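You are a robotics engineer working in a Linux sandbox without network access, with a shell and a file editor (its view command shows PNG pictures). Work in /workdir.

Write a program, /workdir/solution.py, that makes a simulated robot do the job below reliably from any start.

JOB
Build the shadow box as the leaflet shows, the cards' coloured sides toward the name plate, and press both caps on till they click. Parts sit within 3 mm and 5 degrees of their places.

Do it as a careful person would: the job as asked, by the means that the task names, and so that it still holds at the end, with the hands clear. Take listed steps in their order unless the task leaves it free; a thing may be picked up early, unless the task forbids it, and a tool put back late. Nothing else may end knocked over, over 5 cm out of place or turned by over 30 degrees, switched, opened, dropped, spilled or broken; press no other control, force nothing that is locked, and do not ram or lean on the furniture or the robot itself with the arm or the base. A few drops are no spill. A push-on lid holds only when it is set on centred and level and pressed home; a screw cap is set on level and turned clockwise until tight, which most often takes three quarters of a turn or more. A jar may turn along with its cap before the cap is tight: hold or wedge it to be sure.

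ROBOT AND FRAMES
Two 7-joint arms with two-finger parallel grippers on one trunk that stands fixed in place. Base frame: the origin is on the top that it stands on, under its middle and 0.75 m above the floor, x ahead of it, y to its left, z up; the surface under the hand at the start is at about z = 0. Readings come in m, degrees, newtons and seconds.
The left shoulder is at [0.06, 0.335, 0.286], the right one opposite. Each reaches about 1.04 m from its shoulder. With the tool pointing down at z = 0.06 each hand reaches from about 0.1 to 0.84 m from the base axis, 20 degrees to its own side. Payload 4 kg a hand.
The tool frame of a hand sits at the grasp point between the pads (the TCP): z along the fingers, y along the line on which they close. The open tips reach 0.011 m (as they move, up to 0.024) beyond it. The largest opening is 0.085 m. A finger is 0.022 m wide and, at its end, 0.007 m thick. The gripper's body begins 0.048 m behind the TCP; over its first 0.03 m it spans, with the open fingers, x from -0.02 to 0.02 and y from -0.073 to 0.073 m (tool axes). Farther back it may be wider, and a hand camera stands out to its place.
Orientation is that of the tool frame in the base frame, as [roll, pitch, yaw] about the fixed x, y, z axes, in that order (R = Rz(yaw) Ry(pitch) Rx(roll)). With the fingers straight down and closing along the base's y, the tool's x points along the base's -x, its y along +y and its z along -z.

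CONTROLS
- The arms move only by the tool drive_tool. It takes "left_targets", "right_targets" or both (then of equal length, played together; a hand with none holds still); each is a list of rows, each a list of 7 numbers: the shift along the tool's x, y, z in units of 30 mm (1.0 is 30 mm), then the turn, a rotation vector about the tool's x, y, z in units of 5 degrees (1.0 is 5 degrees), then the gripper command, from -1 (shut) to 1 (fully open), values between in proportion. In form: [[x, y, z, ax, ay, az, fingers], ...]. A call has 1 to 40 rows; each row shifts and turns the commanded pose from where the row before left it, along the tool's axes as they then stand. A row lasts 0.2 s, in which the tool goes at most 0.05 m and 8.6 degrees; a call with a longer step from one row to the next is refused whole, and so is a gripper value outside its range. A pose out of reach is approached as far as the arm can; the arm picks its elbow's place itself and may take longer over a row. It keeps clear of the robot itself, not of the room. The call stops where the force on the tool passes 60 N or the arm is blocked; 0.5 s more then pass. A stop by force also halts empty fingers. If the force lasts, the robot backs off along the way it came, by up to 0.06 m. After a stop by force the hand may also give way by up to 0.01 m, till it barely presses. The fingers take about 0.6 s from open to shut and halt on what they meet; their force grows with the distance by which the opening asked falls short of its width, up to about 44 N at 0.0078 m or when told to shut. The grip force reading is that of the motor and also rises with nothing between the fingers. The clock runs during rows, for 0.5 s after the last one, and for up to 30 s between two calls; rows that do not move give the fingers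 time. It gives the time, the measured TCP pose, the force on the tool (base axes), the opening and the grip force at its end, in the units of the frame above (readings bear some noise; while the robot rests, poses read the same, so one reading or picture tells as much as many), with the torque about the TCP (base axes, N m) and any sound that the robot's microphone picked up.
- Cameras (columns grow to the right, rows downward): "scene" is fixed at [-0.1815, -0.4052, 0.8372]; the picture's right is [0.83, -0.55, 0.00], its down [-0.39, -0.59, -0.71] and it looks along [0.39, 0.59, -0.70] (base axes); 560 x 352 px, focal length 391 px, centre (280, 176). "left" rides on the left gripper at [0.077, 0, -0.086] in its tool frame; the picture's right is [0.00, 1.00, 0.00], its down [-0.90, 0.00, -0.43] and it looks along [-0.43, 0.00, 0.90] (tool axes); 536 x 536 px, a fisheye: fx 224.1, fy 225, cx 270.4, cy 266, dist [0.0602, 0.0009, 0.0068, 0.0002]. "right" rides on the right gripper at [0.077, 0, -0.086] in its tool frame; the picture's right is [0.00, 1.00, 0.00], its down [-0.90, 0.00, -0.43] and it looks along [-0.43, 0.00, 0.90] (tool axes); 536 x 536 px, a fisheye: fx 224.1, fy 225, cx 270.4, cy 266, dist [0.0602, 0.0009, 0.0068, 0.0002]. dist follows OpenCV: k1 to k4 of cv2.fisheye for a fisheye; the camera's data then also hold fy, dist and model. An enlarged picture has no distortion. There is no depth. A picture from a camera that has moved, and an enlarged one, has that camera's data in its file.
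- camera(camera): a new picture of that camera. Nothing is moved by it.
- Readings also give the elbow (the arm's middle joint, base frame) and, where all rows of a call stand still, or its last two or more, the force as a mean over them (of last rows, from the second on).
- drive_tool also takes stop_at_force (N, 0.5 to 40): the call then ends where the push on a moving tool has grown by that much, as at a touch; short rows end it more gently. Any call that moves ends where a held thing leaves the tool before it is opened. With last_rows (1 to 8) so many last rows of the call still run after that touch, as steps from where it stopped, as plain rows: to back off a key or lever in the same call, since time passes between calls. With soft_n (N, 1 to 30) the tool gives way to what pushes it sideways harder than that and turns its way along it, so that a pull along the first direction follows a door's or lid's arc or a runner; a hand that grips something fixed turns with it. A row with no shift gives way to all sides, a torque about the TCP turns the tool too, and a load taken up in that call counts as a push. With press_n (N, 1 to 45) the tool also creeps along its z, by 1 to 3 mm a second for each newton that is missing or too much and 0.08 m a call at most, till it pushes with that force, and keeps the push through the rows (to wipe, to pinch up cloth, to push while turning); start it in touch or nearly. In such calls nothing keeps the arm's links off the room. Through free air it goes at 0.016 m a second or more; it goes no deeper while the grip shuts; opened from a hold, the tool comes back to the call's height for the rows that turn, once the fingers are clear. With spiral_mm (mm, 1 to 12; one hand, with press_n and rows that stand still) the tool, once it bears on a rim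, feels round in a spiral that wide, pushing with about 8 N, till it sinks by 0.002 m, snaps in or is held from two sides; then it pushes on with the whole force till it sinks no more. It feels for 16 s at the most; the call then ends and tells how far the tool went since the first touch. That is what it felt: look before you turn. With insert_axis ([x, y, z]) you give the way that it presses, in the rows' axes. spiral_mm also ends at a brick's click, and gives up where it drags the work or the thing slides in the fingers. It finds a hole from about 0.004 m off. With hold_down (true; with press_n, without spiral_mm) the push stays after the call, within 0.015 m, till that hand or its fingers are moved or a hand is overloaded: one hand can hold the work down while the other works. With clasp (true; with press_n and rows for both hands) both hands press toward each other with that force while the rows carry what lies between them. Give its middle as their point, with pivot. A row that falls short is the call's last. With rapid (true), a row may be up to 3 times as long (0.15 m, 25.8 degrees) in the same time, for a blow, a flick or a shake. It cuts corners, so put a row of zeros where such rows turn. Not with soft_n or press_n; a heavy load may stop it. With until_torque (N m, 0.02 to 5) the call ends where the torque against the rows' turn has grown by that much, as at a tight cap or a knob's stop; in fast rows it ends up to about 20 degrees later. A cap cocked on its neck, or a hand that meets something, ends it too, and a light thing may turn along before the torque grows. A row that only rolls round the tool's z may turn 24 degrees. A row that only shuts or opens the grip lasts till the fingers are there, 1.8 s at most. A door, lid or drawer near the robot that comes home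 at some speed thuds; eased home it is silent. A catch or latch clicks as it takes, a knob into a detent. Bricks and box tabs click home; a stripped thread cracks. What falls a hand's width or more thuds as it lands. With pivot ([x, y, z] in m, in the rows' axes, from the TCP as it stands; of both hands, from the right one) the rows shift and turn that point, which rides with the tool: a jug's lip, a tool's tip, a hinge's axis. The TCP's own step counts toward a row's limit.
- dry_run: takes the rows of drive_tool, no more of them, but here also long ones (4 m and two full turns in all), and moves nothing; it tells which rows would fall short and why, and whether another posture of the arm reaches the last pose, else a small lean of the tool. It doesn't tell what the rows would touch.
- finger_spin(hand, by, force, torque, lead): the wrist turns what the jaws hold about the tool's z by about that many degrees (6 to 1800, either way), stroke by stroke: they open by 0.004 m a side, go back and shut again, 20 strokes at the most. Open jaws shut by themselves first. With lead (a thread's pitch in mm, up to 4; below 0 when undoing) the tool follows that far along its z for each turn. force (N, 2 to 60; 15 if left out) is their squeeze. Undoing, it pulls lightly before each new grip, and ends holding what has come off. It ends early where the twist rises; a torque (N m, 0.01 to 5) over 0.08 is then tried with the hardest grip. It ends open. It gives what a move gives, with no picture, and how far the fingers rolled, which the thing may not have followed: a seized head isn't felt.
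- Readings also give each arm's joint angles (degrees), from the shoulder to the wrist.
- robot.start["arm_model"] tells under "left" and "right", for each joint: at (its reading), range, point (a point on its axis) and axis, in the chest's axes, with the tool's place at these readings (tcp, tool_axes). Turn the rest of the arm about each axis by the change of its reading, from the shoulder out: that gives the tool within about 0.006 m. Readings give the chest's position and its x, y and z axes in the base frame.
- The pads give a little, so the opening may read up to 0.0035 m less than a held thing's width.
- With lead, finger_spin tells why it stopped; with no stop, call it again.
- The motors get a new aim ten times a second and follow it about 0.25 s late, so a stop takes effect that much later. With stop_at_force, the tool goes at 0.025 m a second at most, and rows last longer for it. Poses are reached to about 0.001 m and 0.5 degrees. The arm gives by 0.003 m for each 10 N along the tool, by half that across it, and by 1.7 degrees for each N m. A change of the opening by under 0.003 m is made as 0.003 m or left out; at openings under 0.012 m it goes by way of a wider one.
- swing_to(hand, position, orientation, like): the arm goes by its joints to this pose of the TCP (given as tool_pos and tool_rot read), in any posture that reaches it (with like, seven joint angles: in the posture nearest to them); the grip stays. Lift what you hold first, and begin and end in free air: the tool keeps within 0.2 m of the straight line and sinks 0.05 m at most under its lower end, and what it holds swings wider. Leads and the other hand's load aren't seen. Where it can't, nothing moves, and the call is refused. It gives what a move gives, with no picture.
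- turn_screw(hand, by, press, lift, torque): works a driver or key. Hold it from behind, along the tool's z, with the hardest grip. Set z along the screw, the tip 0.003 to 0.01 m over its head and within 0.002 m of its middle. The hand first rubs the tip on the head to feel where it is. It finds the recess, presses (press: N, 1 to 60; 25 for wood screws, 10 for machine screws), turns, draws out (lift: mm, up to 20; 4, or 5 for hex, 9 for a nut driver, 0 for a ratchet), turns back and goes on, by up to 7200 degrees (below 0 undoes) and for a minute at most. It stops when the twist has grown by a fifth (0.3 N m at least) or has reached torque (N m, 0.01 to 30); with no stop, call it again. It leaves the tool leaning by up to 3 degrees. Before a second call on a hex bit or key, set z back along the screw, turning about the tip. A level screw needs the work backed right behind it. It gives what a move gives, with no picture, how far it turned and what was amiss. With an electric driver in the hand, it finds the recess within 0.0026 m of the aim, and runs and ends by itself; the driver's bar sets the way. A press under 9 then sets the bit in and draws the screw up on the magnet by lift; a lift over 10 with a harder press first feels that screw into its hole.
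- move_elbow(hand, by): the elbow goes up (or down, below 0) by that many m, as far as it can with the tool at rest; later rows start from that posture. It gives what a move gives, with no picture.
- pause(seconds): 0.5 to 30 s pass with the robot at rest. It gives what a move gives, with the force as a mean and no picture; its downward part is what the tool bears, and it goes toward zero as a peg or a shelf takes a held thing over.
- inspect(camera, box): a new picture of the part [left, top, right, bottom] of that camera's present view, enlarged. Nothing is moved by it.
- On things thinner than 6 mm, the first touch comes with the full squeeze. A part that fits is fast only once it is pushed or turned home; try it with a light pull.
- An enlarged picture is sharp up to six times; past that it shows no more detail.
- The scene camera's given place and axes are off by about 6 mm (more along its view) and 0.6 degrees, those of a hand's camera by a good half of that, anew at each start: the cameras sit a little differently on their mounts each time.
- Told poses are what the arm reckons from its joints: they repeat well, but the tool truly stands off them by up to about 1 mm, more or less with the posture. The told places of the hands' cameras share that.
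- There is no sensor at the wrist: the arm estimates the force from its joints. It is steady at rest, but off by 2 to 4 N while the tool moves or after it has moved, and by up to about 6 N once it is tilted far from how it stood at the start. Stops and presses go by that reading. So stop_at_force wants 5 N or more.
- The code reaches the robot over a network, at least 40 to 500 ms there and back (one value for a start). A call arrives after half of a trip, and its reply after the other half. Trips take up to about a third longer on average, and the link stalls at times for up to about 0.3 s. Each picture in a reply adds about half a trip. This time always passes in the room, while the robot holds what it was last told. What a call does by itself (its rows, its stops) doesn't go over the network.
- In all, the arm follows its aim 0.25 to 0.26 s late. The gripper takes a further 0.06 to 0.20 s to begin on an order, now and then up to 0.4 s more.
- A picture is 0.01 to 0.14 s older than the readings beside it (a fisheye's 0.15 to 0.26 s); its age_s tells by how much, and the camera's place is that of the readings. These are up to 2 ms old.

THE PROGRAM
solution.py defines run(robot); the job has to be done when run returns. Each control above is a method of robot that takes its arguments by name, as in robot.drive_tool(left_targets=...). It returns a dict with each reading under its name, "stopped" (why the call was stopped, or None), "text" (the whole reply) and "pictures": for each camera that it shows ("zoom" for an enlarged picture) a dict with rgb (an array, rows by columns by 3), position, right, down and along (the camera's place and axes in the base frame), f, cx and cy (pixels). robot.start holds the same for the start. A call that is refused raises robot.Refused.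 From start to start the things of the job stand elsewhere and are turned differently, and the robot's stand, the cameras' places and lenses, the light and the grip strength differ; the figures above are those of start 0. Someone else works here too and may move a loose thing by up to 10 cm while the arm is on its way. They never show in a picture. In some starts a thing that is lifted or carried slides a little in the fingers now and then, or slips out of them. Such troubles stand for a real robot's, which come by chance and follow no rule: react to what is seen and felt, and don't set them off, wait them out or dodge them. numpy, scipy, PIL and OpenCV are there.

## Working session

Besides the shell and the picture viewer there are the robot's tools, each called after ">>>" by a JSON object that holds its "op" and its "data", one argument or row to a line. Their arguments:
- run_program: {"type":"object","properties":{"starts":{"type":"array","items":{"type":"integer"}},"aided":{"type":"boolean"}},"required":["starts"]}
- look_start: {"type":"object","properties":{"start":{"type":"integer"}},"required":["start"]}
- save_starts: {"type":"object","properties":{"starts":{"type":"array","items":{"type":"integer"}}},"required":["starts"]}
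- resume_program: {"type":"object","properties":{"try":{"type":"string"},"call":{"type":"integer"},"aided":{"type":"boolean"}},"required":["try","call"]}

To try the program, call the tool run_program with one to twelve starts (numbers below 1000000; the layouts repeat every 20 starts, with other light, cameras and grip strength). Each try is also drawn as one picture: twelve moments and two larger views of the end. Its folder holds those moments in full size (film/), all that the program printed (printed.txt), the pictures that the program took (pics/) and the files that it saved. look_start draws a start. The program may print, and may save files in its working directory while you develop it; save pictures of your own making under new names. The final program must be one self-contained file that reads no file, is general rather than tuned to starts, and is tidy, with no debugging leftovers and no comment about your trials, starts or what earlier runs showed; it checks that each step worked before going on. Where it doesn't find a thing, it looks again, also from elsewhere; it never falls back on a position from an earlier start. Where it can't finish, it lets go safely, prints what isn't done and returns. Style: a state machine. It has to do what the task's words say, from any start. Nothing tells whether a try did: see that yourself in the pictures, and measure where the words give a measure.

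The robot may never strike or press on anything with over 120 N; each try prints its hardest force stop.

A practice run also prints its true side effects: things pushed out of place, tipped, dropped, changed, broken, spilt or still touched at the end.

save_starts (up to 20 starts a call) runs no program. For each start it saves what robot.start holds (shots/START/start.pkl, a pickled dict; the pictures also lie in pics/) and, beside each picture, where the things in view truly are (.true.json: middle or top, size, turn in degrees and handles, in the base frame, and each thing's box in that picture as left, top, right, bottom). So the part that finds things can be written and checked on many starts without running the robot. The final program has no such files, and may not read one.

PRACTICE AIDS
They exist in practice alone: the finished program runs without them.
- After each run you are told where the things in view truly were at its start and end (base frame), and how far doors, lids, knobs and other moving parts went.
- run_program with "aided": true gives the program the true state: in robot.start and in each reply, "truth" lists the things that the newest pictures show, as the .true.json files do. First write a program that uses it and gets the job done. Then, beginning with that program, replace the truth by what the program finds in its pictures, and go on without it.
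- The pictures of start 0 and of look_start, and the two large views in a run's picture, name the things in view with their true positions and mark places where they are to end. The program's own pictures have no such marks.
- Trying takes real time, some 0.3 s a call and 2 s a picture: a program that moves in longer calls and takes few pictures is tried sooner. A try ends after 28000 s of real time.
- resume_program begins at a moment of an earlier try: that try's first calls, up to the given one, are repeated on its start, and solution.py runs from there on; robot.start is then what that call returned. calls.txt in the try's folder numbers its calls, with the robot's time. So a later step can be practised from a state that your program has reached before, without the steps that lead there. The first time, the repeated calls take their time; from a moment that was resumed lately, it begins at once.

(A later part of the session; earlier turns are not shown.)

View /tmp/m.png

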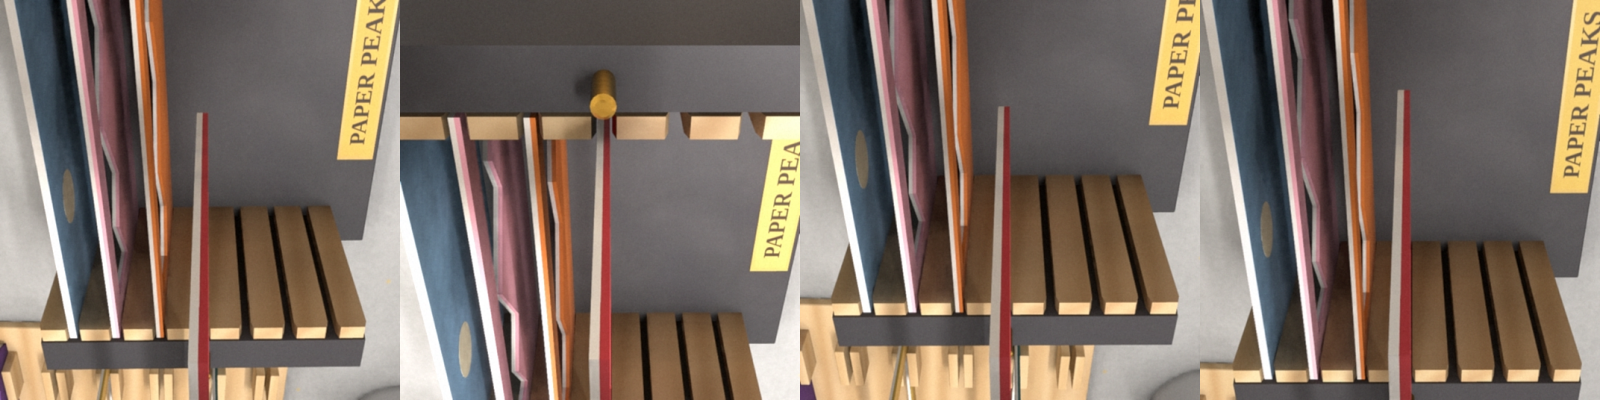

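```bash
cd /workdir && ls && ls src dev && wc -l src/*.py
```

```text
dev
log.txt
pics
runs
shots
show_truth.py
solution.py
src
start0
dev:
base.py
build.sh
debug.py
exp1.py
exp2.py
exp3.py
exp4.py
geo1.py
geo2.py
geo3.py
geo4.py
geo5.py
lg.py
lg.sh
lib.py
mosaic.py
show.py
smoke.py
t_cap.py
t_col.py
t_entry.py
t_gold.py
t_held.py
t_plan.py
t_roof.py
t_search.py
t_stand.py
util.py

src:
10_geometry.py
20_view.py
30_edges.py
40_parts.py
45_parts.py
50_arm.py
55_hand.py
58_plan.py
59_kinds.py
60_job.py
  100 src/10_geometry.py
  136 src/20_view.py
  109 src/30_edges.py
  228 src/40_parts.py
  105 src/45_parts.py
   80 src/50_arm.py
  251 src/55_hand.py
   71 src/58_plan.py
  137 src/59_kinds.py
  332 src/60_job.py
 1549 total
```

```bash
cd /workdir && cat src/0*.py src/10_geometry.py src/20_view.py src/30_edges.py
```

```text
import contextlib
import itertools

import cv2
import numpy as np
from scipy import ndimage
from scipy.optimize import least_squares, linear_sum_assignment
from scipy.spatial.transform import Rotation

MM = 0.001
DEG = np.pi / 180
X, Y, Z = np.eye(3)


# ------------------------------------------------------------------ geometry

def pose(rotation=None, position=(0, 0, 0)):
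    T = np.eye(4)
    if rotation is not None:
        T[:3, :3] = rotation
    T[:3, 3] = position
    return T


def shift(x=0.0, y=0.0, z=0.0):
    return pose(None, (x, y, z))


def turn(axis, angle):
    return pose(cv2.Rodrigues(np.asarray(axis, float) * angle)[0])


def twist(v):
    """The pose made of a shift v[:3] and a rotation vector v[3:]."""
    return pose(cv2.Rodrigues(np.asarray(v[3:], float))[0], v[:3])


def untwist(T):
    return np.r_[T[:3, 3], Rotation.from_matrix(T[:3, :3]).as_rotvec()]


def inv(T):
    return pose(T[:3, :3].T, -T[:3, :3].T @ T[:3, 3])


def apply(T, points):
    return np.asarray(points, float) @ T[:3, :3].T + T[:3, 3]


def flat(x, y, z, yaw):
    return shift(x, y, z) @ turn(Z, yaw)


def yaw_of(T):
    return np.arctan2(T[1, 0], T[0, 0])


def tilt_of(T):
    return np.arccos(np.clip(T[2, 2], -1, 1))


def levelled(T, z):
    return flat(T[0, 3], T[1, 3], z, yaw_of(T))


def raised(T, height):
    return shift(z=height) @ T


def at_height(T, z):
    return raised(T, z - T[2, 3])


def apart(A, B):
    """Distance and angle between two poses."""
    v = untwist(inv(A) @ B)
    return np.linalg.norm(v[:3]), np.linalg.norm(v[3:])


def between(start, goal, step, turn_step):
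    """Evenly spaced poses on the straight way from start to goal, goal included."""
    distance, angle = apart(start, goal)
    count = int(max(1, np.ceil(distance / step), np.ceil(angle / turn_step)))
    v = untwist(inv(start) @ goal)
    return [start @ twist(v * (i + 1) / count) for i in range(count)]


def wrap(angle):
    return (angle + np.pi) % (2 * np.pi) - np.pi


def unit(v):
    return v / (np.linalg.norm(v, axis=-1, keepdims=True) + 1e-12)


def box_corners(low, high):
    return np.array([[x, y, z] for x in (low[0], high[0]) for y in (low[1], high[1]) for z in (low[2], high[2])])


FINGERS_DOWN = turn(X, np.pi)


# ------------------------------------------------------------------ pictures

class View:
    """A picture and the camera that took it. For a hand's camera, `tool` and `gap` tell where the fingers are."""

    def __init__(self, picture, camera=None, tool=None, gap=0.0):
        rgb = np.asarray(picture["rgb"], np.float32)
        self.image = np.dstack([rgb, rgb.min(2)])
        axes = np.column_stack([picture["right"], picture["down"], picture["along"]])
        self.pose = pose(Rotation.from_matrix(axes).as_matrix(), picture["position"]) if camera is None else camera
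        self.tool, self.gap = tool, gap
        self.focal = np.array([picture["f"], picture.get("fy", picture["f"])])
        self.centre = np.array([picture["cx"], picture["cy"]]) - 0.5
        self.dist = picture.get("dist")
        self.size = np.array(rgb.shape[1::-1])

    @property
    def eye(self):
        return self.pose[:3, 3]

    def pixels(self, local):
        """Pixels of points given in the camera's axes."""
        if self.dist is None:
            return self.centre + self.focal * local[..., :2] / np.maximum(local[..., 2:], 1e-4)
        radius = np.linalg.norm(local[..., :2], axis=-1, keepdims=True) + 1e-12
        angle = np.arctan2(radius, local[..., 2:])
        bent = angle * (1 + sum(k * angle ** (2 * i + 2) for i, k in enumerate(self.dist)))
        return self.centre + self.focal * local[..., :2] * bent / radius

    def directions(self, pixels):
        """Rays through pixels, in the camera's axes."""
        plane = (np.asarray(pixels, float) - self.centre) / self.focal
        if self.dist is None:
            return unit(np.concatenate([plane, np.ones_like(plane[..., :1])], -1))
        bent = np.linalg.norm(plane, axis=-1, keepdims=True) + 1e-12
        angle = bent
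        for _ in range(12):
            angle = (angle + bent / (1 + sum(k * angle ** (2 * i + 2) for i, k in enumerate(self.dist)))) / 2
        return np.concatenate([plane / bent * np.sin(angle), np.cos(angle)], -1)

    def project(self, points):
        return self.pixels(apply(inv(self.pose), points))

    def on_level(self, pixels, z):
        """Where the rays through pixels meet the height z."""
        rays = self.directions(pixels) @ self.pose[:3, :3].T
        return self.eye + rays * (z - self.eye[2]) / np.minimum(rays[..., 2:], -1e-3)

    def inside(self, pixels, margin=1):
        return np.all((pixels >= margin) & (pixels <= self.size - 1 - margin), axis=-1)

    def sample(self, pixels, image=None):
        image = self.image if image is None else image
        where = [pixels[..., 1], pixels[..., 0]]
        if image.ndim == 2:
            return ndimage.map_coordinates(image, where, order=1, mode="nearest")
        return np.stack([self.sample(pixels, image[..., c]) for c in range(image.shape[2])], -1)

    def colours(self, points):
        return self.sample(self.project(points))[..., :3]

    def shows(self, points):
        """Which points lie within the picture and not behind the hand's own fingers."""
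        local = apply(inv(self.pose), points)
        seen = self.inside(self.pixels(local), 3) & (unit(local)[..., 2] > (0.1 if self.dist is None else 0.45))
        if self.tool is not None:
            eye, points = apply(inv(self.tool), self.eye), apply(inv(self.tool), points)
            share = (eye[0] - 13 * MM) / np.maximum(eye[0] - points[..., 0], 1e-6)
            crossing = eye + (points - eye) * np.minimum(share, 10)[..., None]
            behind_tips = finger_reach(self.gap) + 3 * MM - crossing[..., 2]
            sideways = np.abs(crossing[..., 1]) - self.gap / 2
            on_finger = (sideways < 10 * MM + 0.8 * behind_tips) & (sideways > -2 * MM - 1.2 * np.maximum(behind_tips - 40 * MM, 0))
            seen &= ~((share < 1) & (behind_tips > 0) & on_finger)
        return seen

    def tones(self):
        """Maps of what the picture's pixels look like, measured against the table's grey."""
        rgb = cv2.GaussianBlur(self.image[..., :3], (0, 0), 0.7)
        brightness = rgb.mean(2)
        plain = (np.ptp(rgb, axis=2) < 0.3 * brightness) & (brightness > 70) & (rgb.max(2) < 250)
        grey = np.median(rgb[plain], 0) if plain.mean() > 0.02 else np.full(3, 170.0)
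        red, green, blue = np.moveaxis(rgb / grey, 2, 0) + 0.02
        level = (red + green + blue) / 3
        yellowish = ramp(green / red, 0.62, 0.70) * ramp(green / red, 1.08, 1.0) * ramp(level, 0.2, 0.35)
        vivid = ramp(1 - np.minimum(np.minimum(red, green), blue) / np.maximum(np.maximum(red, green), blue), 0.14, 0.28)
        white = self.image[..., 3] / grey.mean()
        return {"dark": ramp(level, 0.75, 0.6) * (1 - vivid),
                "pale": ramp(level, 0.6, 0.75) * (1 - vivid),
                "vivid": vivid * ramp(level, 0.1, 0.25),
                "wood": yellowish * ramp(blue / red, 0.86, 0.74),
                "gold": ramp(green / red, 0.62, 0.70) * ramp(green / red, 1.2, 1.1) * ramp(blue / green, 0.72, 0.54),
                "line": ramp(cv2.morphologyEx(white, cv2.MORPH_TOPHAT, np.ones((5, 5))), 0.05, 0.35)}


def ramp(value, zero, one):
    return np.clip((value - zero) / (one - zero), 0, 1)


def finger_reach(gap):
    """How far the fingertips stand beyond the TCP at an opening."""
    return 24 * MM - 13 * MM * (gap / 0.085) ** 2


def search(view, layers, yaws, area, count=1, cell=2.5 * MM):
    """The best places for a thing that stands level, as (score, pose) pairs.

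    Each layer is (height, tone, weight, rectangles); a rectangle is (x0, x1, y0, y1) in the thing's axes. The score is
    the weighted mean of the tones over the rectangles.
    """
    tones = view.tones()
    xs, ys = np.arange(area[0], area[1], cell), np.arange(area[2], area[3], cell)
    grid = np.stack(np.meshgrid(xs, ys), -1)
    half = int(max(np.hypot(max(map(abs, r[:2])), max(map(abs, r[2:]))) for layer in layers for r in layer[3]) / cell) + 2
    fine = (np.arange(3 * (2 * half + 1)) - 3 * half - 1) * cell / 3
    plans = []
    for z, tone, weight, rectangles in layers:
        points = np.dstack([grid, np.full(grid.shape[:2], z)])
        plan = np.where(view.shows(points), view.sample(view.project(points), tones[tone]), 0.25)
        stencil = sum(np.outer((fine >= y0) & (fine <= y1), (fine >= x0) & (fine <= x1)) for x0, x1, y0, y1 in rectangles)
        stencil = cv2.resize((stencil > 0).astype(np.float32), (2 * half + 1,) * 2, interpolation=cv2.INTER_AREA)
        plans.append((plan.astype(np.float32), stencil * weight / stencil.sum()))
    best, best_yaw = np.full(grid.shape[:2], -np.inf), np.zeros(grid.shape[:2])
    for yaw in yaws:
        spin = cv2.getRotationMatrix2D((half, half), -np.degrees(yaw), 1)
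        score = sum(cv2.filter2D(plan, -1, cv2.warpAffine(stencil, spin, stencil.shape), borderType=cv2.BORDER_CONSTANT)
                    for plan, stencil in plans)
        best_yaw[score > best] = yaw
        best = np.maximum(best, score)
    found = []
    for _ in range(count):
        row, column = np.unravel_index(best.argmax(), best.shape)
        found.append((best[row, column], flat(xs[column], ys[row], 0, best_yaw[row, column])))
        best[np.linalg.norm(grid - grid[row, column], axis=-1) < 14 * MM] = -np.inf
    return found


# ------------------------------------------------------------------ fitting outlines to pictures

# Colour steps across an edge, as weights on red, green, blue and the least of the three.
DARKER = np.array([-1.0, -1.0, -1.0, 0.0]) / 3
BLUER = np.array([0.0, 0.0, 1.0, 0.0])
LESS_WARM = np.array([-0.7, -0.3, 1.0, 0.0])
LESS_WHITE = np.array([0.0, 0.0, 0.0, -1.0])
ANY_STEP = np.zeros(4)


def edge(start, end, outward, step, spacing=3 * MM, trim=1 * MM):
    """Points on a straight edge, as rows of place, tangent, outward direction and the colour step outward."""
    start, end = np.array(start, float), np.array(end, float)
    length = np.linalg.norm(end - start)
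    count = max(2, int((length - 2 * trim) / spacing) + 1)
    places = start + np.outer(np.linspace(trim, length - trim, count), unit(end - start))
    return np.hstack([places, np.tile(np.r_[unit(end - start), outward, step], (count, 1))])


def ring(centre, radius, step, count=20):
    """Points on a level circle, in the form that `edge` gives."""
    angle = np.arange(count) * 2 * np.pi / count
    outward = np.column_stack([np.cos(angle), np.sin(angle), 0 * angle])
    return np.hstack([centre + radius * outward, np.cross(Z, outward), outward, np.tile(step, (count, 1))])


def box_outline(low, high, eye, step, spacing, trim=1 * MM):
    """The silhouette of a box, in the form that `edge` gives."""
    bounds, axes, edges = np.array([low, high], float), np.eye(3), []
    for along, (i, j) in itertools.product(range(3), itertools.product((0, 1), repeat=2)):
        a, b = (along + 1) % 3, (along + 2) % 3
        normals = (2 * i - 1) * axes[a], (2 * j - 1) * axes[b]
        start = bounds[0, along] * axes[along] + bounds[i, a] * axes[a] + bounds[j, b] * axes[b]
        facing = [normal @ (eye - start) > 0 for normal in normals]
        length = bounds[1, along] - bounds[0, along]
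        if facing[0] != facing[1]:
            edges.append(edge(start, start + length * axes[along], normals[facing.index(False)], step,
                              min(spacing, length / 40), min(trim, length / 4)))
    return np.vstack(edges)


def find_edges(view, T, edges, reach, least=2.5):
    """Searches across each edge point, up to `reach` metres. Gives the pixels found, the normals and a mask."""
    places = apply(T, edges[:, :3])
    pixels = view.project(places)
    tangent = unit(view.project(places + 0.2 * MM * edges[:, 3:6] @ T[:3, :3].T) - pixels)
    normal = tangent[:, ::-1] * [1, -1]
    outward = view.project(places + 0.2 * MM * edges[:, 6:9] @ T[:3, :3].T) - pixels
    normal *= np.where(np.sum(normal * outward, -1) < 0, -1, 1)[:, None]
    span = np.clip(reach * view.focal[0] / np.linalg.norm(places - view.eye, axis=1), 1.5, 40)
    steps = np.arange(-np.ceil(span.max()) - 4, np.ceil(span.max()) + 4.1, 0.5)
    line = pixels[:, None] + steps[:, None] * normal[:, None]
    profile = np.mean([view.sample(line + side * tangent[:, None]) for side in (-1.5, 0, 1.5)], 0)
    slope = 2 * ndimage.gaussian_filter1d(profile, 1.8, axis=1, order=1)
    signed = np.any(edges[:, 9:] != 0, axis=1)[:, None]
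    strength = np.where(signed, np.einsum("nsc,nc->ns", slope, edges[:, 9:]), np.sqrt(np.mean(slope ** 2, -1)))
    left, middle, right = strength[:, :-2], strength[:, 1:-1], strength[:, 2:]
    offset = steps[1:-1] / span[:, None]
    merit = np.where((middle >= left) & (middle > right) & (np.abs(offset) <= 1), middle * (1 - 0.5 * offset ** 2), 0)
    rows, best = np.arange(len(edges)), merit.argmax(1)
    a, b, c = left[rows, best], middle[rows, best], right[rows, best]
    across = steps[best + 1] + 0.25 * np.clip((a - c) / np.minimum(a - 2 * b + c, -1e-6), -1, 1)
    found = pixels + across[:, None] * normal
    return found, normal, (merit[rows, best] > least) & view.inside(found, 3)


def fit_outline(views, outline, start, slack, reaches, hidden=None, least=2.5):
    """Moves a thing from `start` till its outline lies on the pictures' edges.

    outline(eye) gives the edges seen from a place in the thing's axes. slack is the expected error of start along
    and about its own axes, 0 where it is known. hidden(view, points) marks points that can't be seen.
    Gives the pose and the share of its visible outline that was found where it belongs.
    """
    slack = np.array(slack, float)
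    free = np.flatnonzero(slack)
    change, share = np.zeros(6), 0.0
    for reach in reaches:
        T, matches, expected = start @ twist(change), [], 0
        for view in views:
            edges = outline(apply(inv(T), view.eye))
            places = apply(T, edges[:, :3])
            seen = view.shows(places)
            if hidden is not None:
                seen &= ~hidden(view, places)
            if seen.any():
                found, normal, good = find_edges(view, T, edges[seen], reach, least)
                scale = np.linalg.norm(places[seen] - view.eye, axis=1) / view.focal[0]
                matches.append((view, edges[seen][good, :3], found[good], normal[good], scale[good]))
                expected += seen.sum()
        if sum(len(match[1]) for match in matches) < 8:
            return T, 0.0

        def misses(v):
            moved = start @ twist(v)
            return np.concatenate([np.sum((view.project(apply(moved, places)) - found) * normal, -1) * scale
                                   for view, places, found, normal, scale in matches])

        pixel = np.concatenate([match[4] for match in matches])
        tolerance = np.maximum(reach / 4, 0.4 * pixel)
        for _ in range(5):
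            miss = misses(change)
            jacobian = np.column_stack([(misses(change + 1e-5 * np.eye(6)[i]) - miss) / 1e-5 for i in free])
            weight = 1 / (1 + (miss / tolerance) ** 2) / (3 * tolerance) ** 2
            normal_matrix = jacobian.T @ (jacobian * weight[:, None]) + np.diag(slack[free] ** -2)
            change[free] -= np.linalg.solve(normal_matrix, jacobian.T @ (weight * miss) + change[free] / slack[free] ** 2)
        share = np.sum(np.abs(misses(change)) < 2 * tolerance) / expected
    return start @ twist(change), sharecat: 'src/0*.py': No such file or directory
```

```bash
cd /workdir && cat src/40_parts.py src/45_parts.py
```

```text
# ------------------------------------------------------------------ the frame
# Its axes: x across the walls, y from the name plate to the back, the origin on the table between the pins.

WALL_TOP, FLOOR, PIN_TOP = 126.5 * MM, 15.4 * MM, 142.5 * MM
WALL_OUT, WALL_END, APRON = 98 * MM, 72 * MM, 94.1 * MM
RIB_IN, RIB_OUT, RIB_HALF, RIB_END = 74.6 * MM, 80.8 * MM, 6.42 * MM, 70.85 * MM
SLOT_PITCH, PIN_X = 19 * MM, 89.5 * MM
RIB_SPANS = [(max(y - RIB_HALF, -RIB_END), min(y + RIB_HALF, RIB_END)) for y in (np.arange(8) - 3.5) * SLOT_PITCH]
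RIB_SPANS[0], RIB_SPANS[-1] = (-RIB_END, RIB_SPANS[0][1]), (RIB_SPANS[-1][0], RIB_END)
FRAME_BOX = box_corners((-0.106, -0.082, 0.11), (0.106, 0.082, 0.14))
FRAME_LAYERS = [
    (WALL_TOP, "dark", 0.35, [(-0.096, -0.084, -0.07, 0.07), (0.084, 0.096, -0.07, 0.07)]),
    (WALL_TOP, "wood", 0.45, [(x - 0.003, x + 0.003, *span) for x in (-0.0777, 0.0777) for span in RIB_SPANS]),
    (WALL_TOP, "wood", -0.3, [(x - 0.003, x + 0.003, y - 0.002, y + 0.002)
                              for x in (-0.079, 0.079) for y in (np.arange(7) - 3) * SLOT_PITCH]),
    (FLOOR, "wood", 0.2, [(-0.042, 0.042, -0.09, -0.073)])]


def frame_outline(eye):
    edges = []
    for side in (-1, 1):
        x = side * X
        if side * eye[0] < WALL_OUT:
            edges += [edge((side * WALL_OUT, end * 0.02, WALL_TOP), (side * WALL_OUT, end * 0.07, WALL_TOP), x, ANY_STEP, 5 * MM)
                      for end in (-1, 1)]
        edges += [edge((side * 0.083, end * WALL_END, WALL_TOP), (side * 0.097, end * WALL_END, WALL_TOP), end * Y, ANY_STEP)
                  for end in (-1, 1) if end * eye[1] < WALL_END]
        inner, outer = side * RIB_IN, side * RIB_OUT
        for near, far in RIB_SPANS:
            edges += [edge((outer, near, WALL_TOP), (outer, far, WALL_TOP), x, DARKER, 4 * MM, 2 * MM),
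                      edge((inner, near, WALL_TOP), (inner, far, WALL_TOP), -x, DARKER, 8 * MM, 3 * MM),
                      edge((inner, near, WALL_TOP), (outer, near, WALL_TOP), -Y, DARKER, trim=2 * MM),
                      edge((inner, far, WALL_TOP), (outer, far, WALL_TOP), Y, DARKER, trim=2 * MM)]
        edges.append(ring(np.array([side * PIN_X, 0, PIN_TOP]), 2 * MM, DARKER, 8))
    return np.vstack(edges)


def covered(view, frame, point):
    """Whether the frame stands on the line of sight to a point."""
    local = apply(inv(frame), np.linspace(point, view.eye, 60))
    return bool(np.any(np.all(np.abs(local) < (WALL_OUT + 0.01, APRON + 0.005, PIN_TOP + 0.015), axis=1)))


def slot_pose(index):
    """Where the middle of a card's top edge belongs; slot 0 is at the back."""
    return shift(y=(3 - index) * SLOT_PITCH, z=FLOOR + CARD_HEIGHT)


# ------------------------------------------------------------------ the cards
# A card's axes: x along its top edge, y toward its white back, the origin in the middle of the top edge.

CARD_HALF, CARD_HEIGHT, CARD_THICKNESS = 80 * MM, 110 * MM, 3 * MM
STAND_PITCH, STAND_FLOOR = 36 * MM, 8 * MM
STAND_TOP = STAND_FLOOR + CARD_HEIGHT
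STAND_BOX = box_corners((-0.1, -0.135, STAND_TOP), (0.1, 0.135, STAND_TOP))
CARD_CORNERS = np.array([(x, 0, z) for x in (-CARD_HALF, CARD_HALF) for z in (-CARD_HEIGHT, 0)])
# The leaflet's order, from the back slot to the name plate: each colour's hue and its least and greatest saturation.
CARD_COLOURS = {"blue": (207, 0.25, 0.6), "pink": (346, 0.12, 0.36), "orange": (24, 0.48, 0.9), "red": (358, 0.38, 0.85),
                "purple": (278, 0.27, 0.8), "teal": (179, 0.14, 0.9), "gold": (48, 0.16, 0.8)}
CARD_NAMES = list(CARD_COLOURS)
BACK = CARD_THICKNESS / 2


def white_from(name):
    """Where the white layer begins: the sky is printed on white card, the others are of two layers."""
    return -BACK if name == "blue" else 0.0


def stand_layers(slots):
    """The looks of the stand with cards in the given slots, which count from -3 to 3."""
    return [(STAND_TOP, "line", 0.7, [(-0.078, 0.078, k * STAND_PITCH - 0.002, k * STAND_PITCH + 0.002) for k in slots]),
            (STAND_FLOOR, "vivid", 0.3, [(-0.088, 0.088, -0.123, 0.123)])]


def white_strip(start, end, front, spacing=4 * MM):
    """Both borders of the white layer along an edge of a card."""
    return np.vstack([edge(start + y * Y, end + y * Y, side * Y, LESS_WHITE, spacing, 3 * MM) for y, side in ((front, -1), (BACK, 1))])


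def strip_end(corner, outward, front, step):
    return edge(corner + front * Y, corner + BACK * Y, outward, step, 0.15 * MM, 0.5 * MM)


def fit_top_edge(view, guess, front, sideways, lengthways):
    """Finds a card's top edge near `guess`, at the same height and slope. Gives its pose and the share that fits."""
    step, middle = 0.25 * MM, (front + BACK) / 2
    eye = apply(inv(guess), view.eye)
    ends = [end for end in (-1, 1) if end * eye[0] < CARD_HALF - lengthways]
    xs = np.arange(-CARD_HALF - lengthways - 3 * MM, CARD_HALF + lengthways + 3 * MM, 2 * step)
    ys = np.arange(-sideways - 9 * MM, sideways + 9 * MM, step)
    points = apply(guess, np.dstack([*np.meshgrid(xs, ys, indexing="ij"), np.zeros((len(xs), len(ys)))]))
    seen = view.shows(points) & (np.isin(np.sign(xs), ends) | (np.abs(xs) < CARD_HALF - lengthways))[:, None]
    white = ndimage.uniform_filter1d(view.sample(view.project(points), view.image[..., 3]), 5, axis=1)
    flank = int((BACK - middle + 0.8 * MM) / step)
    ridge = np.clip(white - np.maximum(np.roll(white, flank, 1), np.roll(white, -flank, 1)), -10, 60) * seen
    rows, tried = np.arange(len(xs))[:, None], []
    for slope in np.arange(-3, 3.1, 0.2) * DEG:
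        columns = np.clip(np.arange(len(ys)) + np.round(slope * xs / step).astype(int)[:, None], 0, len(ys) - 1)
        strength = np.where(np.abs(ys - middle) <= sideways, ridge[rows, columns].sum(0), -np.inf)
        tried.append((strength.max(), slope, strength.argmax(), columns))
    _, slope, best, columns = max(tried, key=lambda trial: trial[0])
    line, line_seen = ridge[rows[:, 0], columns[:, best]], seen[rows[:, 0], columns[:, best]]
    if line_seen.sum() < 40:
        return guess, 0.0
    line = np.minimum(line, np.median(line[line_seen])) - 0.5 * np.median(line[line_seen]) * line_seen
    slides = np.arange(-lengthways, lengthways + step, step)
    slide = slides[np.argmax([line[np.abs(xs - s) < CARD_HALF].sum() - 1000 * abs(s) for s in slides])]
    start = guess @ shift(y=ys[best] - middle) @ turn(Z, slope) @ shift(x=slide)
    outline = np.vstack([white_strip(-CARD_HALF * X, CARD_HALF * X, front)] +
                        [strip_end(end * CARD_HALF * X, end * X, front, LESS_WHITE) for end in ends])
    return fit_outline([view], lambda _: outline, start, [2 * MM, MM, 0, 0, 0, DEG], np.array([1.2, 0.7, 0.5]) * MM)


def colour_miss(colour, hue, least, most):
    """How unlike a hue within a range of saturations a colour is; about 1 for a fair match."""
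    red, green, blue = colour / colour.max()
    tint = complex(red - (green + blue) / 2, 0.866 * (green - blue)) * np.exp(-1j * hue * DEG)
    tint *= np.ptp([red, green, blue]) / max(abs(tint), 1e-6)
    return min(abs(tint - np.clip(tint.real, least, most)) / (0.02 + 0.1 * abs(tint)), 5.0)


def card_miss(view, T, name):
    """How unlike the named card, with its coloured side toward -y, the card at T looks. 0 to 1 is a fair match."""
    def colour(y, z):
        points = apply(T, [(x, y, z) for x in np.linspace(-0.07, 0.07, 40)])
        seen = view.shows(points)
        return np.median(view.colours(points[seen] if seen.any() else points), 0) + 1

    eye, white, grey = apply(inv(T), view.eye), colour(BACK / 2, 0), (207, 0, 0.08)
    layer = colour_miss(colour(-0.55 * BACK, 0) / white, *(CARD_COLOURS[name] if white_from(name) == 0 else grey))
    face = colour(np.copysign(BACK, eye[1]), -6 * MM) / white
    face = colour_miss(face, *CARD_COLOURS[name]) if eye[1] < 0 else min(5.0, max(0.0, np.ptp(face) / face.max() - 0.24) / 0.06)
    weight = ramp(abs(eye[1]) / eye[2], 0.1, 0.25)
    return (layer + weight * face) / (1 + weight)


def read_slot(views, place):
    """For a place on the stand: how unlike each of the leaflet's cards its card is, and the card's pose if it is that one."""
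    misses, poses = np.full(len(CARD_NAMES), np.inf), [None] * len(CARD_NAMES)
    for guess, front in itertools.product((place, place @ turn(Z, np.pi)), (0.0, -BACK)):
        fits = [fit_top_edge(view, guess, front, 8 * MM, 8 * MM) for view in views]
        for index, name in enumerate(CARD_NAMES):
            if white_from(name) == front:
                miss = np.mean([card_miss(view, T, name) + 6 * ramp(share, 0.5, 0) for view, (T, share) in zip(views, fits)])
                if miss < misses[index]:
                    misses[index], poses[index] = miss, max(fits, key=lambda fit: fit[1])[0]
    return misses, poses


def held_card_box(held):
    """The points, in the tool's axes, that a picture for `fit_held_card` has to show."""
    end = np.sign(held[0, 0])
    return np.vstack([apply(held, (end * (CARD_HALF + 0.025), 0, -CARD_HEIGHT)), (0.014, 0, finger_reach(0))])


def card_outline(eye, front):
    """A card seen nearly edge-on from beyond one end: its silhouette, the line between its layers and its top corner."""
    half, corner = BACK + 0.05 * MM, np.copysign(CARD_HALF, eye[0]) * X
    edges = [box_outline((-CARD_HALF, -half, -CARD_HEIGHT), (CARD_HALF, half, 0), eye, ANY_STEP, 2 * MM)]
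    edges[0][edges[0][:, 1] > 0, 9:] = DARKER
    if front == 0:
        edges.append(edge(corner, -corner, -Y, LESS_WHITE, 2 * MM))
    if abs(eye[0]) > CARD_HALF:
        edges.append(edge(corner - BACK * Y, corner + BACK * Y, unit(corner), ANY_STEP, 0.1 * MM, 0.4 * MM))
        if front == 0:
            edges.append(edge(corner, corner - CARD_HEIGHT * Z, -Y, LESS_WHITE, 3 * MM))
    return np.vstack(edges)


def pinched(held):
    """The pose in the tool's axes that a card takes when the fingers shut on it."""
    normal = np.sign(held[1, 1]) * Y
    along = unit(held[:3, 0] * [1, 0, 1])
    return pose(np.column_stack([along, normal, np.cross(along, normal)]), held[:3, 3] * [1, 0, 1])


def fit_held_card(view, guess, name):
    """The pose of a card in the fingers, seen edge-on over the frame's dark floor, and the share of its outline that fits."""
    eye = apply(inv(guess), view.eye)
    end = np.sign(eye[0])
    corner, tips = np.array([end * CARD_HALF, 0, -CARD_HEIGHT]), apply(inv(guess) @ view.tool, (0, 0, 0.017))
    slides = np.arange(-45, 40, 0.15) * MM
    points = apply(guess, corner + end * slides[:, None, None] * X + np.linspace(0, BACK, 7)[:, None] * Y)
    white = np.log(view.sample(view.project(points), view.image[..., 3]).mean(1) + 5)
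    drop = -ndimage.gaussian_filter1d(white, 2, order=1) * view.shows(points[:, 0])
    drop *= drop == ndimage.maximum_filter1d(drop, 15)
    swings = [shift(*tips) @ turn(Y, angle) @ shift(*-tips) for angle in np.arange(-25, 25, 0.1) * DEG]
    fits = []
    # Where the card ends in the picture, it may have come by sliding along or by swinging about the fingertips.
    for slide in slides[np.argsort(-drop)[:3]]:
        across = np.cross(Y, corner + end * slide * X - eye)
        swing = min(swings, key=lambda S: abs((apply(S, corner) - eye) @ across))
        for slip, side in itertools.product((swing, shift(x=end * slide)), (-0.4 * MM, 0.4 * MM)):
            fits.append(fit_outline([view], lambda e: card_outline(e, white_from(name)), guess @ slip @ shift(y=side),
                                    [4 * MM, MM, 2 * MM, 0.4 * DEG, 3 * DEG, 0.4 * DEG], np.array([0.9, 0.7, 0.7, 0.5, 0.3]) * MM))
    return max(fits, key=lambda fit: fit[1])


def lock_frame(view, guess, spins=(0,)):
    """The frame's pose with all six freedoms, from a guess that may be a rib's width off; None where no frame fits."""
    def fit(T):
        return fit_outline([view], frame_outline, T, [8 * MM] * 3 + [0.6 * DEG] * 2 + [3 * DEG], np.array([5, 3, 1.5, 0.8, 0.5]) * MM)

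    fits = [fit(guess)]
    if fits[0][1] < 0.88:
        x, y = guess[:2, 3]
        yaws = yaw_of(guess) + np.add.outer(spins, np.arange(-12, 13, 2) * DEG).ravel()
        fits += [fit(T) for _, T in search(view, FRAME_LAYERS, yaws, (x - 0.16, x + 0.16, y - 0.16, y + 0.16), 3, 2 * MM)]
    T, share = max(fits, key=lambda fitted: fitted[1])
    return T if share > 0.55 else None


def solve_mount(told, frame, tools, sightings):
    """The camera's pose on the tool and the frame's pose that agree best with the frame's poses as the camera saw them."""
    top = shift(z=WALL_TOP)

    def unpack(v):
        return told @ twist(v[:6]), frame @ flat(v[6], v[7], 0, v[8])

    def misses(v):
        camera, placed = unpack(v)
        seen = [untwist(inv(placed @ top) @ tool @ camera @ sighting @ top) / np.repeat([0.5 * MM, 0.1 * DEG], 3)
                for tool, sighting in zip(tools, sightings)]
        return np.concatenate(seen + [v[:6] / np.repeat([4 * MM, 0.4 * DEG], 3)])

    return unpack(least_squares(misses, np.zeros(9), x_scale=MM).x)


# ------------------------------------------------------------------ the roof
# Its axes: x along the handle, the origin in the middle of the plate's underside.

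ROOF_HALF, ROOF_THICKNESS, HOLE_RADIUS = np.array([98, 72]) * MM, 6 * MM, 3.9 * MM
HANDLE_HALF, HANDLE_TOP = np.array([34, 7.7]) * MM, 24 * MM
ROOF_REST, ROOF_TOP = 16 * MM, WALL_TOP + ROOF_THICKNESS
ROOF_RIM = np.array([(*ROOF_HALF * (x, y), 0) for x in (-1, -0.5, 0, 0.5, 1) for y in (-1, 0, 1) if max(abs(x), abs(y)) == 1])
ROOF_LAYERS = [(ROOF_REST + HANDLE_TOP, "wood", 0.5, [(-0.032, 0.032, -0.006, 0.006)]),
               (ROOF_REST, "pale", 0.5, [(-0.09, 0.09, 0.025, 0.065), (-0.09, 0.09, -0.065, -0.025),
                                         (-0.09, -0.05, -0.03, 0.03), (0.05, 0.09, -0.03, 0.03)]),
               (ROOF_REST + HANDLE_TOP, "wood", -0.3, [(-0.045, 0.045, 0.012, 0.02), (-0.045, 0.045, -0.02, -0.012),
                                                       (-0.05, -0.041, -0.02, 0.02), (0.041, 0.05, -0.02, 0.02)])]


def handle_outline(eye):
    return box_outline((*-HANDLE_HALF, ROOF_THICKNESS), (*HANDLE_HALF, HANDLE_TOP), eye, LESS_WARM, 2 * MM)


def roof_outline(eye):
    plate = box_outline((*-ROOF_HALF, 0), (*ROOF_HALF, ROOF_THICKNESS), eye, ANY_STEP, 4 * MM)
    plate = plate[np.abs(plate[:, 5]) < 0.5]
    handle = handle_outline(eye)
    return np.vstack([plate, handle[::3]] + [ring(np.array([x, 0, ROOF_THICKNESS]), HOLE_RADIUS, ANY_STEP, 12) for x in (-PIN_X, PIN_X)])


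def lock_roof(view, guess):
    """The roof's pose from a level guess; it may lie aslant, one edge on the table. None where no roof fits."""
    x, y = guess[:2, 3]
    yaws = yaw_of(guess) + np.arange(-20, 21, 2) * DEG
    level = raised(search(view, ROOF_LAYERS, yaws, (x - 0.14, x + 0.14, y - 0.14, y + 0.14), cell=1.5 * MM)[0][1], ROOF_REST)
    handle = shift(z=HANDLE_TOP)
    fits = [fit_outline([view], roof_outline, level @ handle @ turn(axis, 8 * DEG) @ inv(handle), [8 * MM] * 3 + [5 * DEG] * 3,
                        np.array([8, 6, 4, 2.5, 1.5, 1, 0.7]) * MM, least=1.5) for axis in (0 * X, X, -X, Y, -Y)]
    T, share = max(fits, key=lambda fit: fit[1])
    return T if share > 0.55 else None


# ------------------------------------------------------------------ the caps
# A cap's axes: z from its open end to its crown, the origin in the middle of the open end.

CAP_RADIUS, CAP_SHOULDER, CAP_HEIGHT, CAP_CROWN = 9 * MM, 16 * MM, 20 * MM, 5 * MM
CAP_CORNERS = box_corners((-CAP_RADIUS, -CAP_RADIUS, 0), (CAP_RADIUS, CAP_RADIUS, CAP_HEIGHT))
CAP_LAYERS = [(14 * MM, "gold", 1.0, [(-0.008, 0.008, -0.008, 0.008)]),
              (14 * MM, "gold", -0.7, [(-0.02, 0.02, 0.016, 0.02), (-0.02, 0.02, -0.02, -0.016),
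                                       (0.016, 0.02, -0.02, 0.02), (-0.02, -0.016, -0.02, 0.02)])]
BOARD_TOP = 8 * MM


def turned_outline(eye, radius, shoulder, crown, height):
    """The silhouette of a brass cylinder with a bevelled top, and the rim of its crown."""
    profile = [(0, 0), (radius, 0), (radius, shoulder), (crown, height), (0, height)]
    outward = ring(0 * Z, 1, ANY_STEP, 40)[:, 6:9]
    normals = [unit(outward * (z1 - z0) + Z * (r0 - r1)) for (r0, z0), (r1, z1) in zip(profile, profile[1:])]
    facing = [np.sum(normal * (eye - outward * r - Z * z), 1) > 0 for normal, (r, z) in zip(normals, profile)]
    edges = []
    for i in (1, 2, 3):
        rim = ring(profile[i][1] * Z, profile[i][0], BLUER, 40)
        rim[:, 6:9] = np.where(facing[i][:, None], normals[i - 1], normals[i])
        edges.append(rim[facing[i - 1] != facing[i]])
    edges.append(ring(height * Z, crown, ANY_STEP, 40)[facing[2] & facing[3]])
    if np.hypot(*eye[:2]) > 2 * radius:
        for side in (-1, 1):
            angle = np.arctan2(eye[1], eye[0]) + side * np.arccos(radius / np.hypot(*eye[:2]))
            out = np.array([np.cos(angle), np.sin(angle), 0])
            edges.append(edge(radius * out, radius * out + shoulder * Z, out, BLUER, radius / 6))
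    return np.vstack(edges)


def cap_outline(eye):
    return turned_outline(eye, CAP_RADIUS, CAP_SHOULDER, CAP_CROWN, CAP_HEIGHT)


def pin_outline(eye):
    """The part of a pin that stands above the roof."""
    edges = turned_outline(eye, 3 * MM, PIN_TOP - ROOF_TOP - 2 * MM, 2 * MM, PIN_TOP - ROOF_TOP)
    return edges[edges[:, 2] > 0.5 * MM]


def fit_cap(view, guess, reaches, tilt=4 * DEG, sideways=4 * MM):
    return fit_outline([view], cap_outline, guess, [sideways, sideways, 4 * MM, tilt, tilt, 0], np.array(reaches) * MM, least=2.0)


def lock_cap(view, spot):
    """The pose of the cap at a spot, standing or lying, on the table or on the board. None where no cap fits.

    The y axis of a lying cap points up.
    """
    x, y = spot[:2]
    found = search(view, CAP_LAYERS, [0], (x - 0.05, x + 0.05, y - 0.05, y + 0.05), count=2, cell=MM)
    middle = max(found, key=lambda hit: hit[0] - 20 * np.hypot(hit[1][0, 3] - x, hit[1][1, 3] - y))[1][:3, 3] + CAP_LAYERS[0][0] * Z
    fits = []
    for ground in (0, BOARD_TOP):
        centre = shift(*view.on_level(view.project(middle), ground + CAP_RADIUS))
        lying = [turn(Z, heading) @ turn(Y, np.pi / 2) for heading in np.arange(0, 360, 30) * DEG]
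        fits += [fit_cap(view, centre @ R @ shift(z=-CAP_RADIUS), (3, 2, 1.2, 0.7, 0.5), 12 * DEG) for R in lying]
        fits += [fit_cap(view, centre @ shift(z=-CAP_RADIUS), (first, 2, 1.2, 0.7, 0.5)) for first in (2, 4)]
    T, share = max(fits, key=lambda fit: fit[1])
    note('cap shares', sorted(round(float(f[1]), 2) for f in fits)[::-1][:6])
    if share < 0.55:
        return None
    axis = T[:3, 2]
    up = unit(np.cross(axis, X if tilt_of(T) < 45 * DEG else np.cross(Z, axis)))
    return pose(np.column_stack([np.cross(up, axis), up, axis]), T[:3, 3])
```

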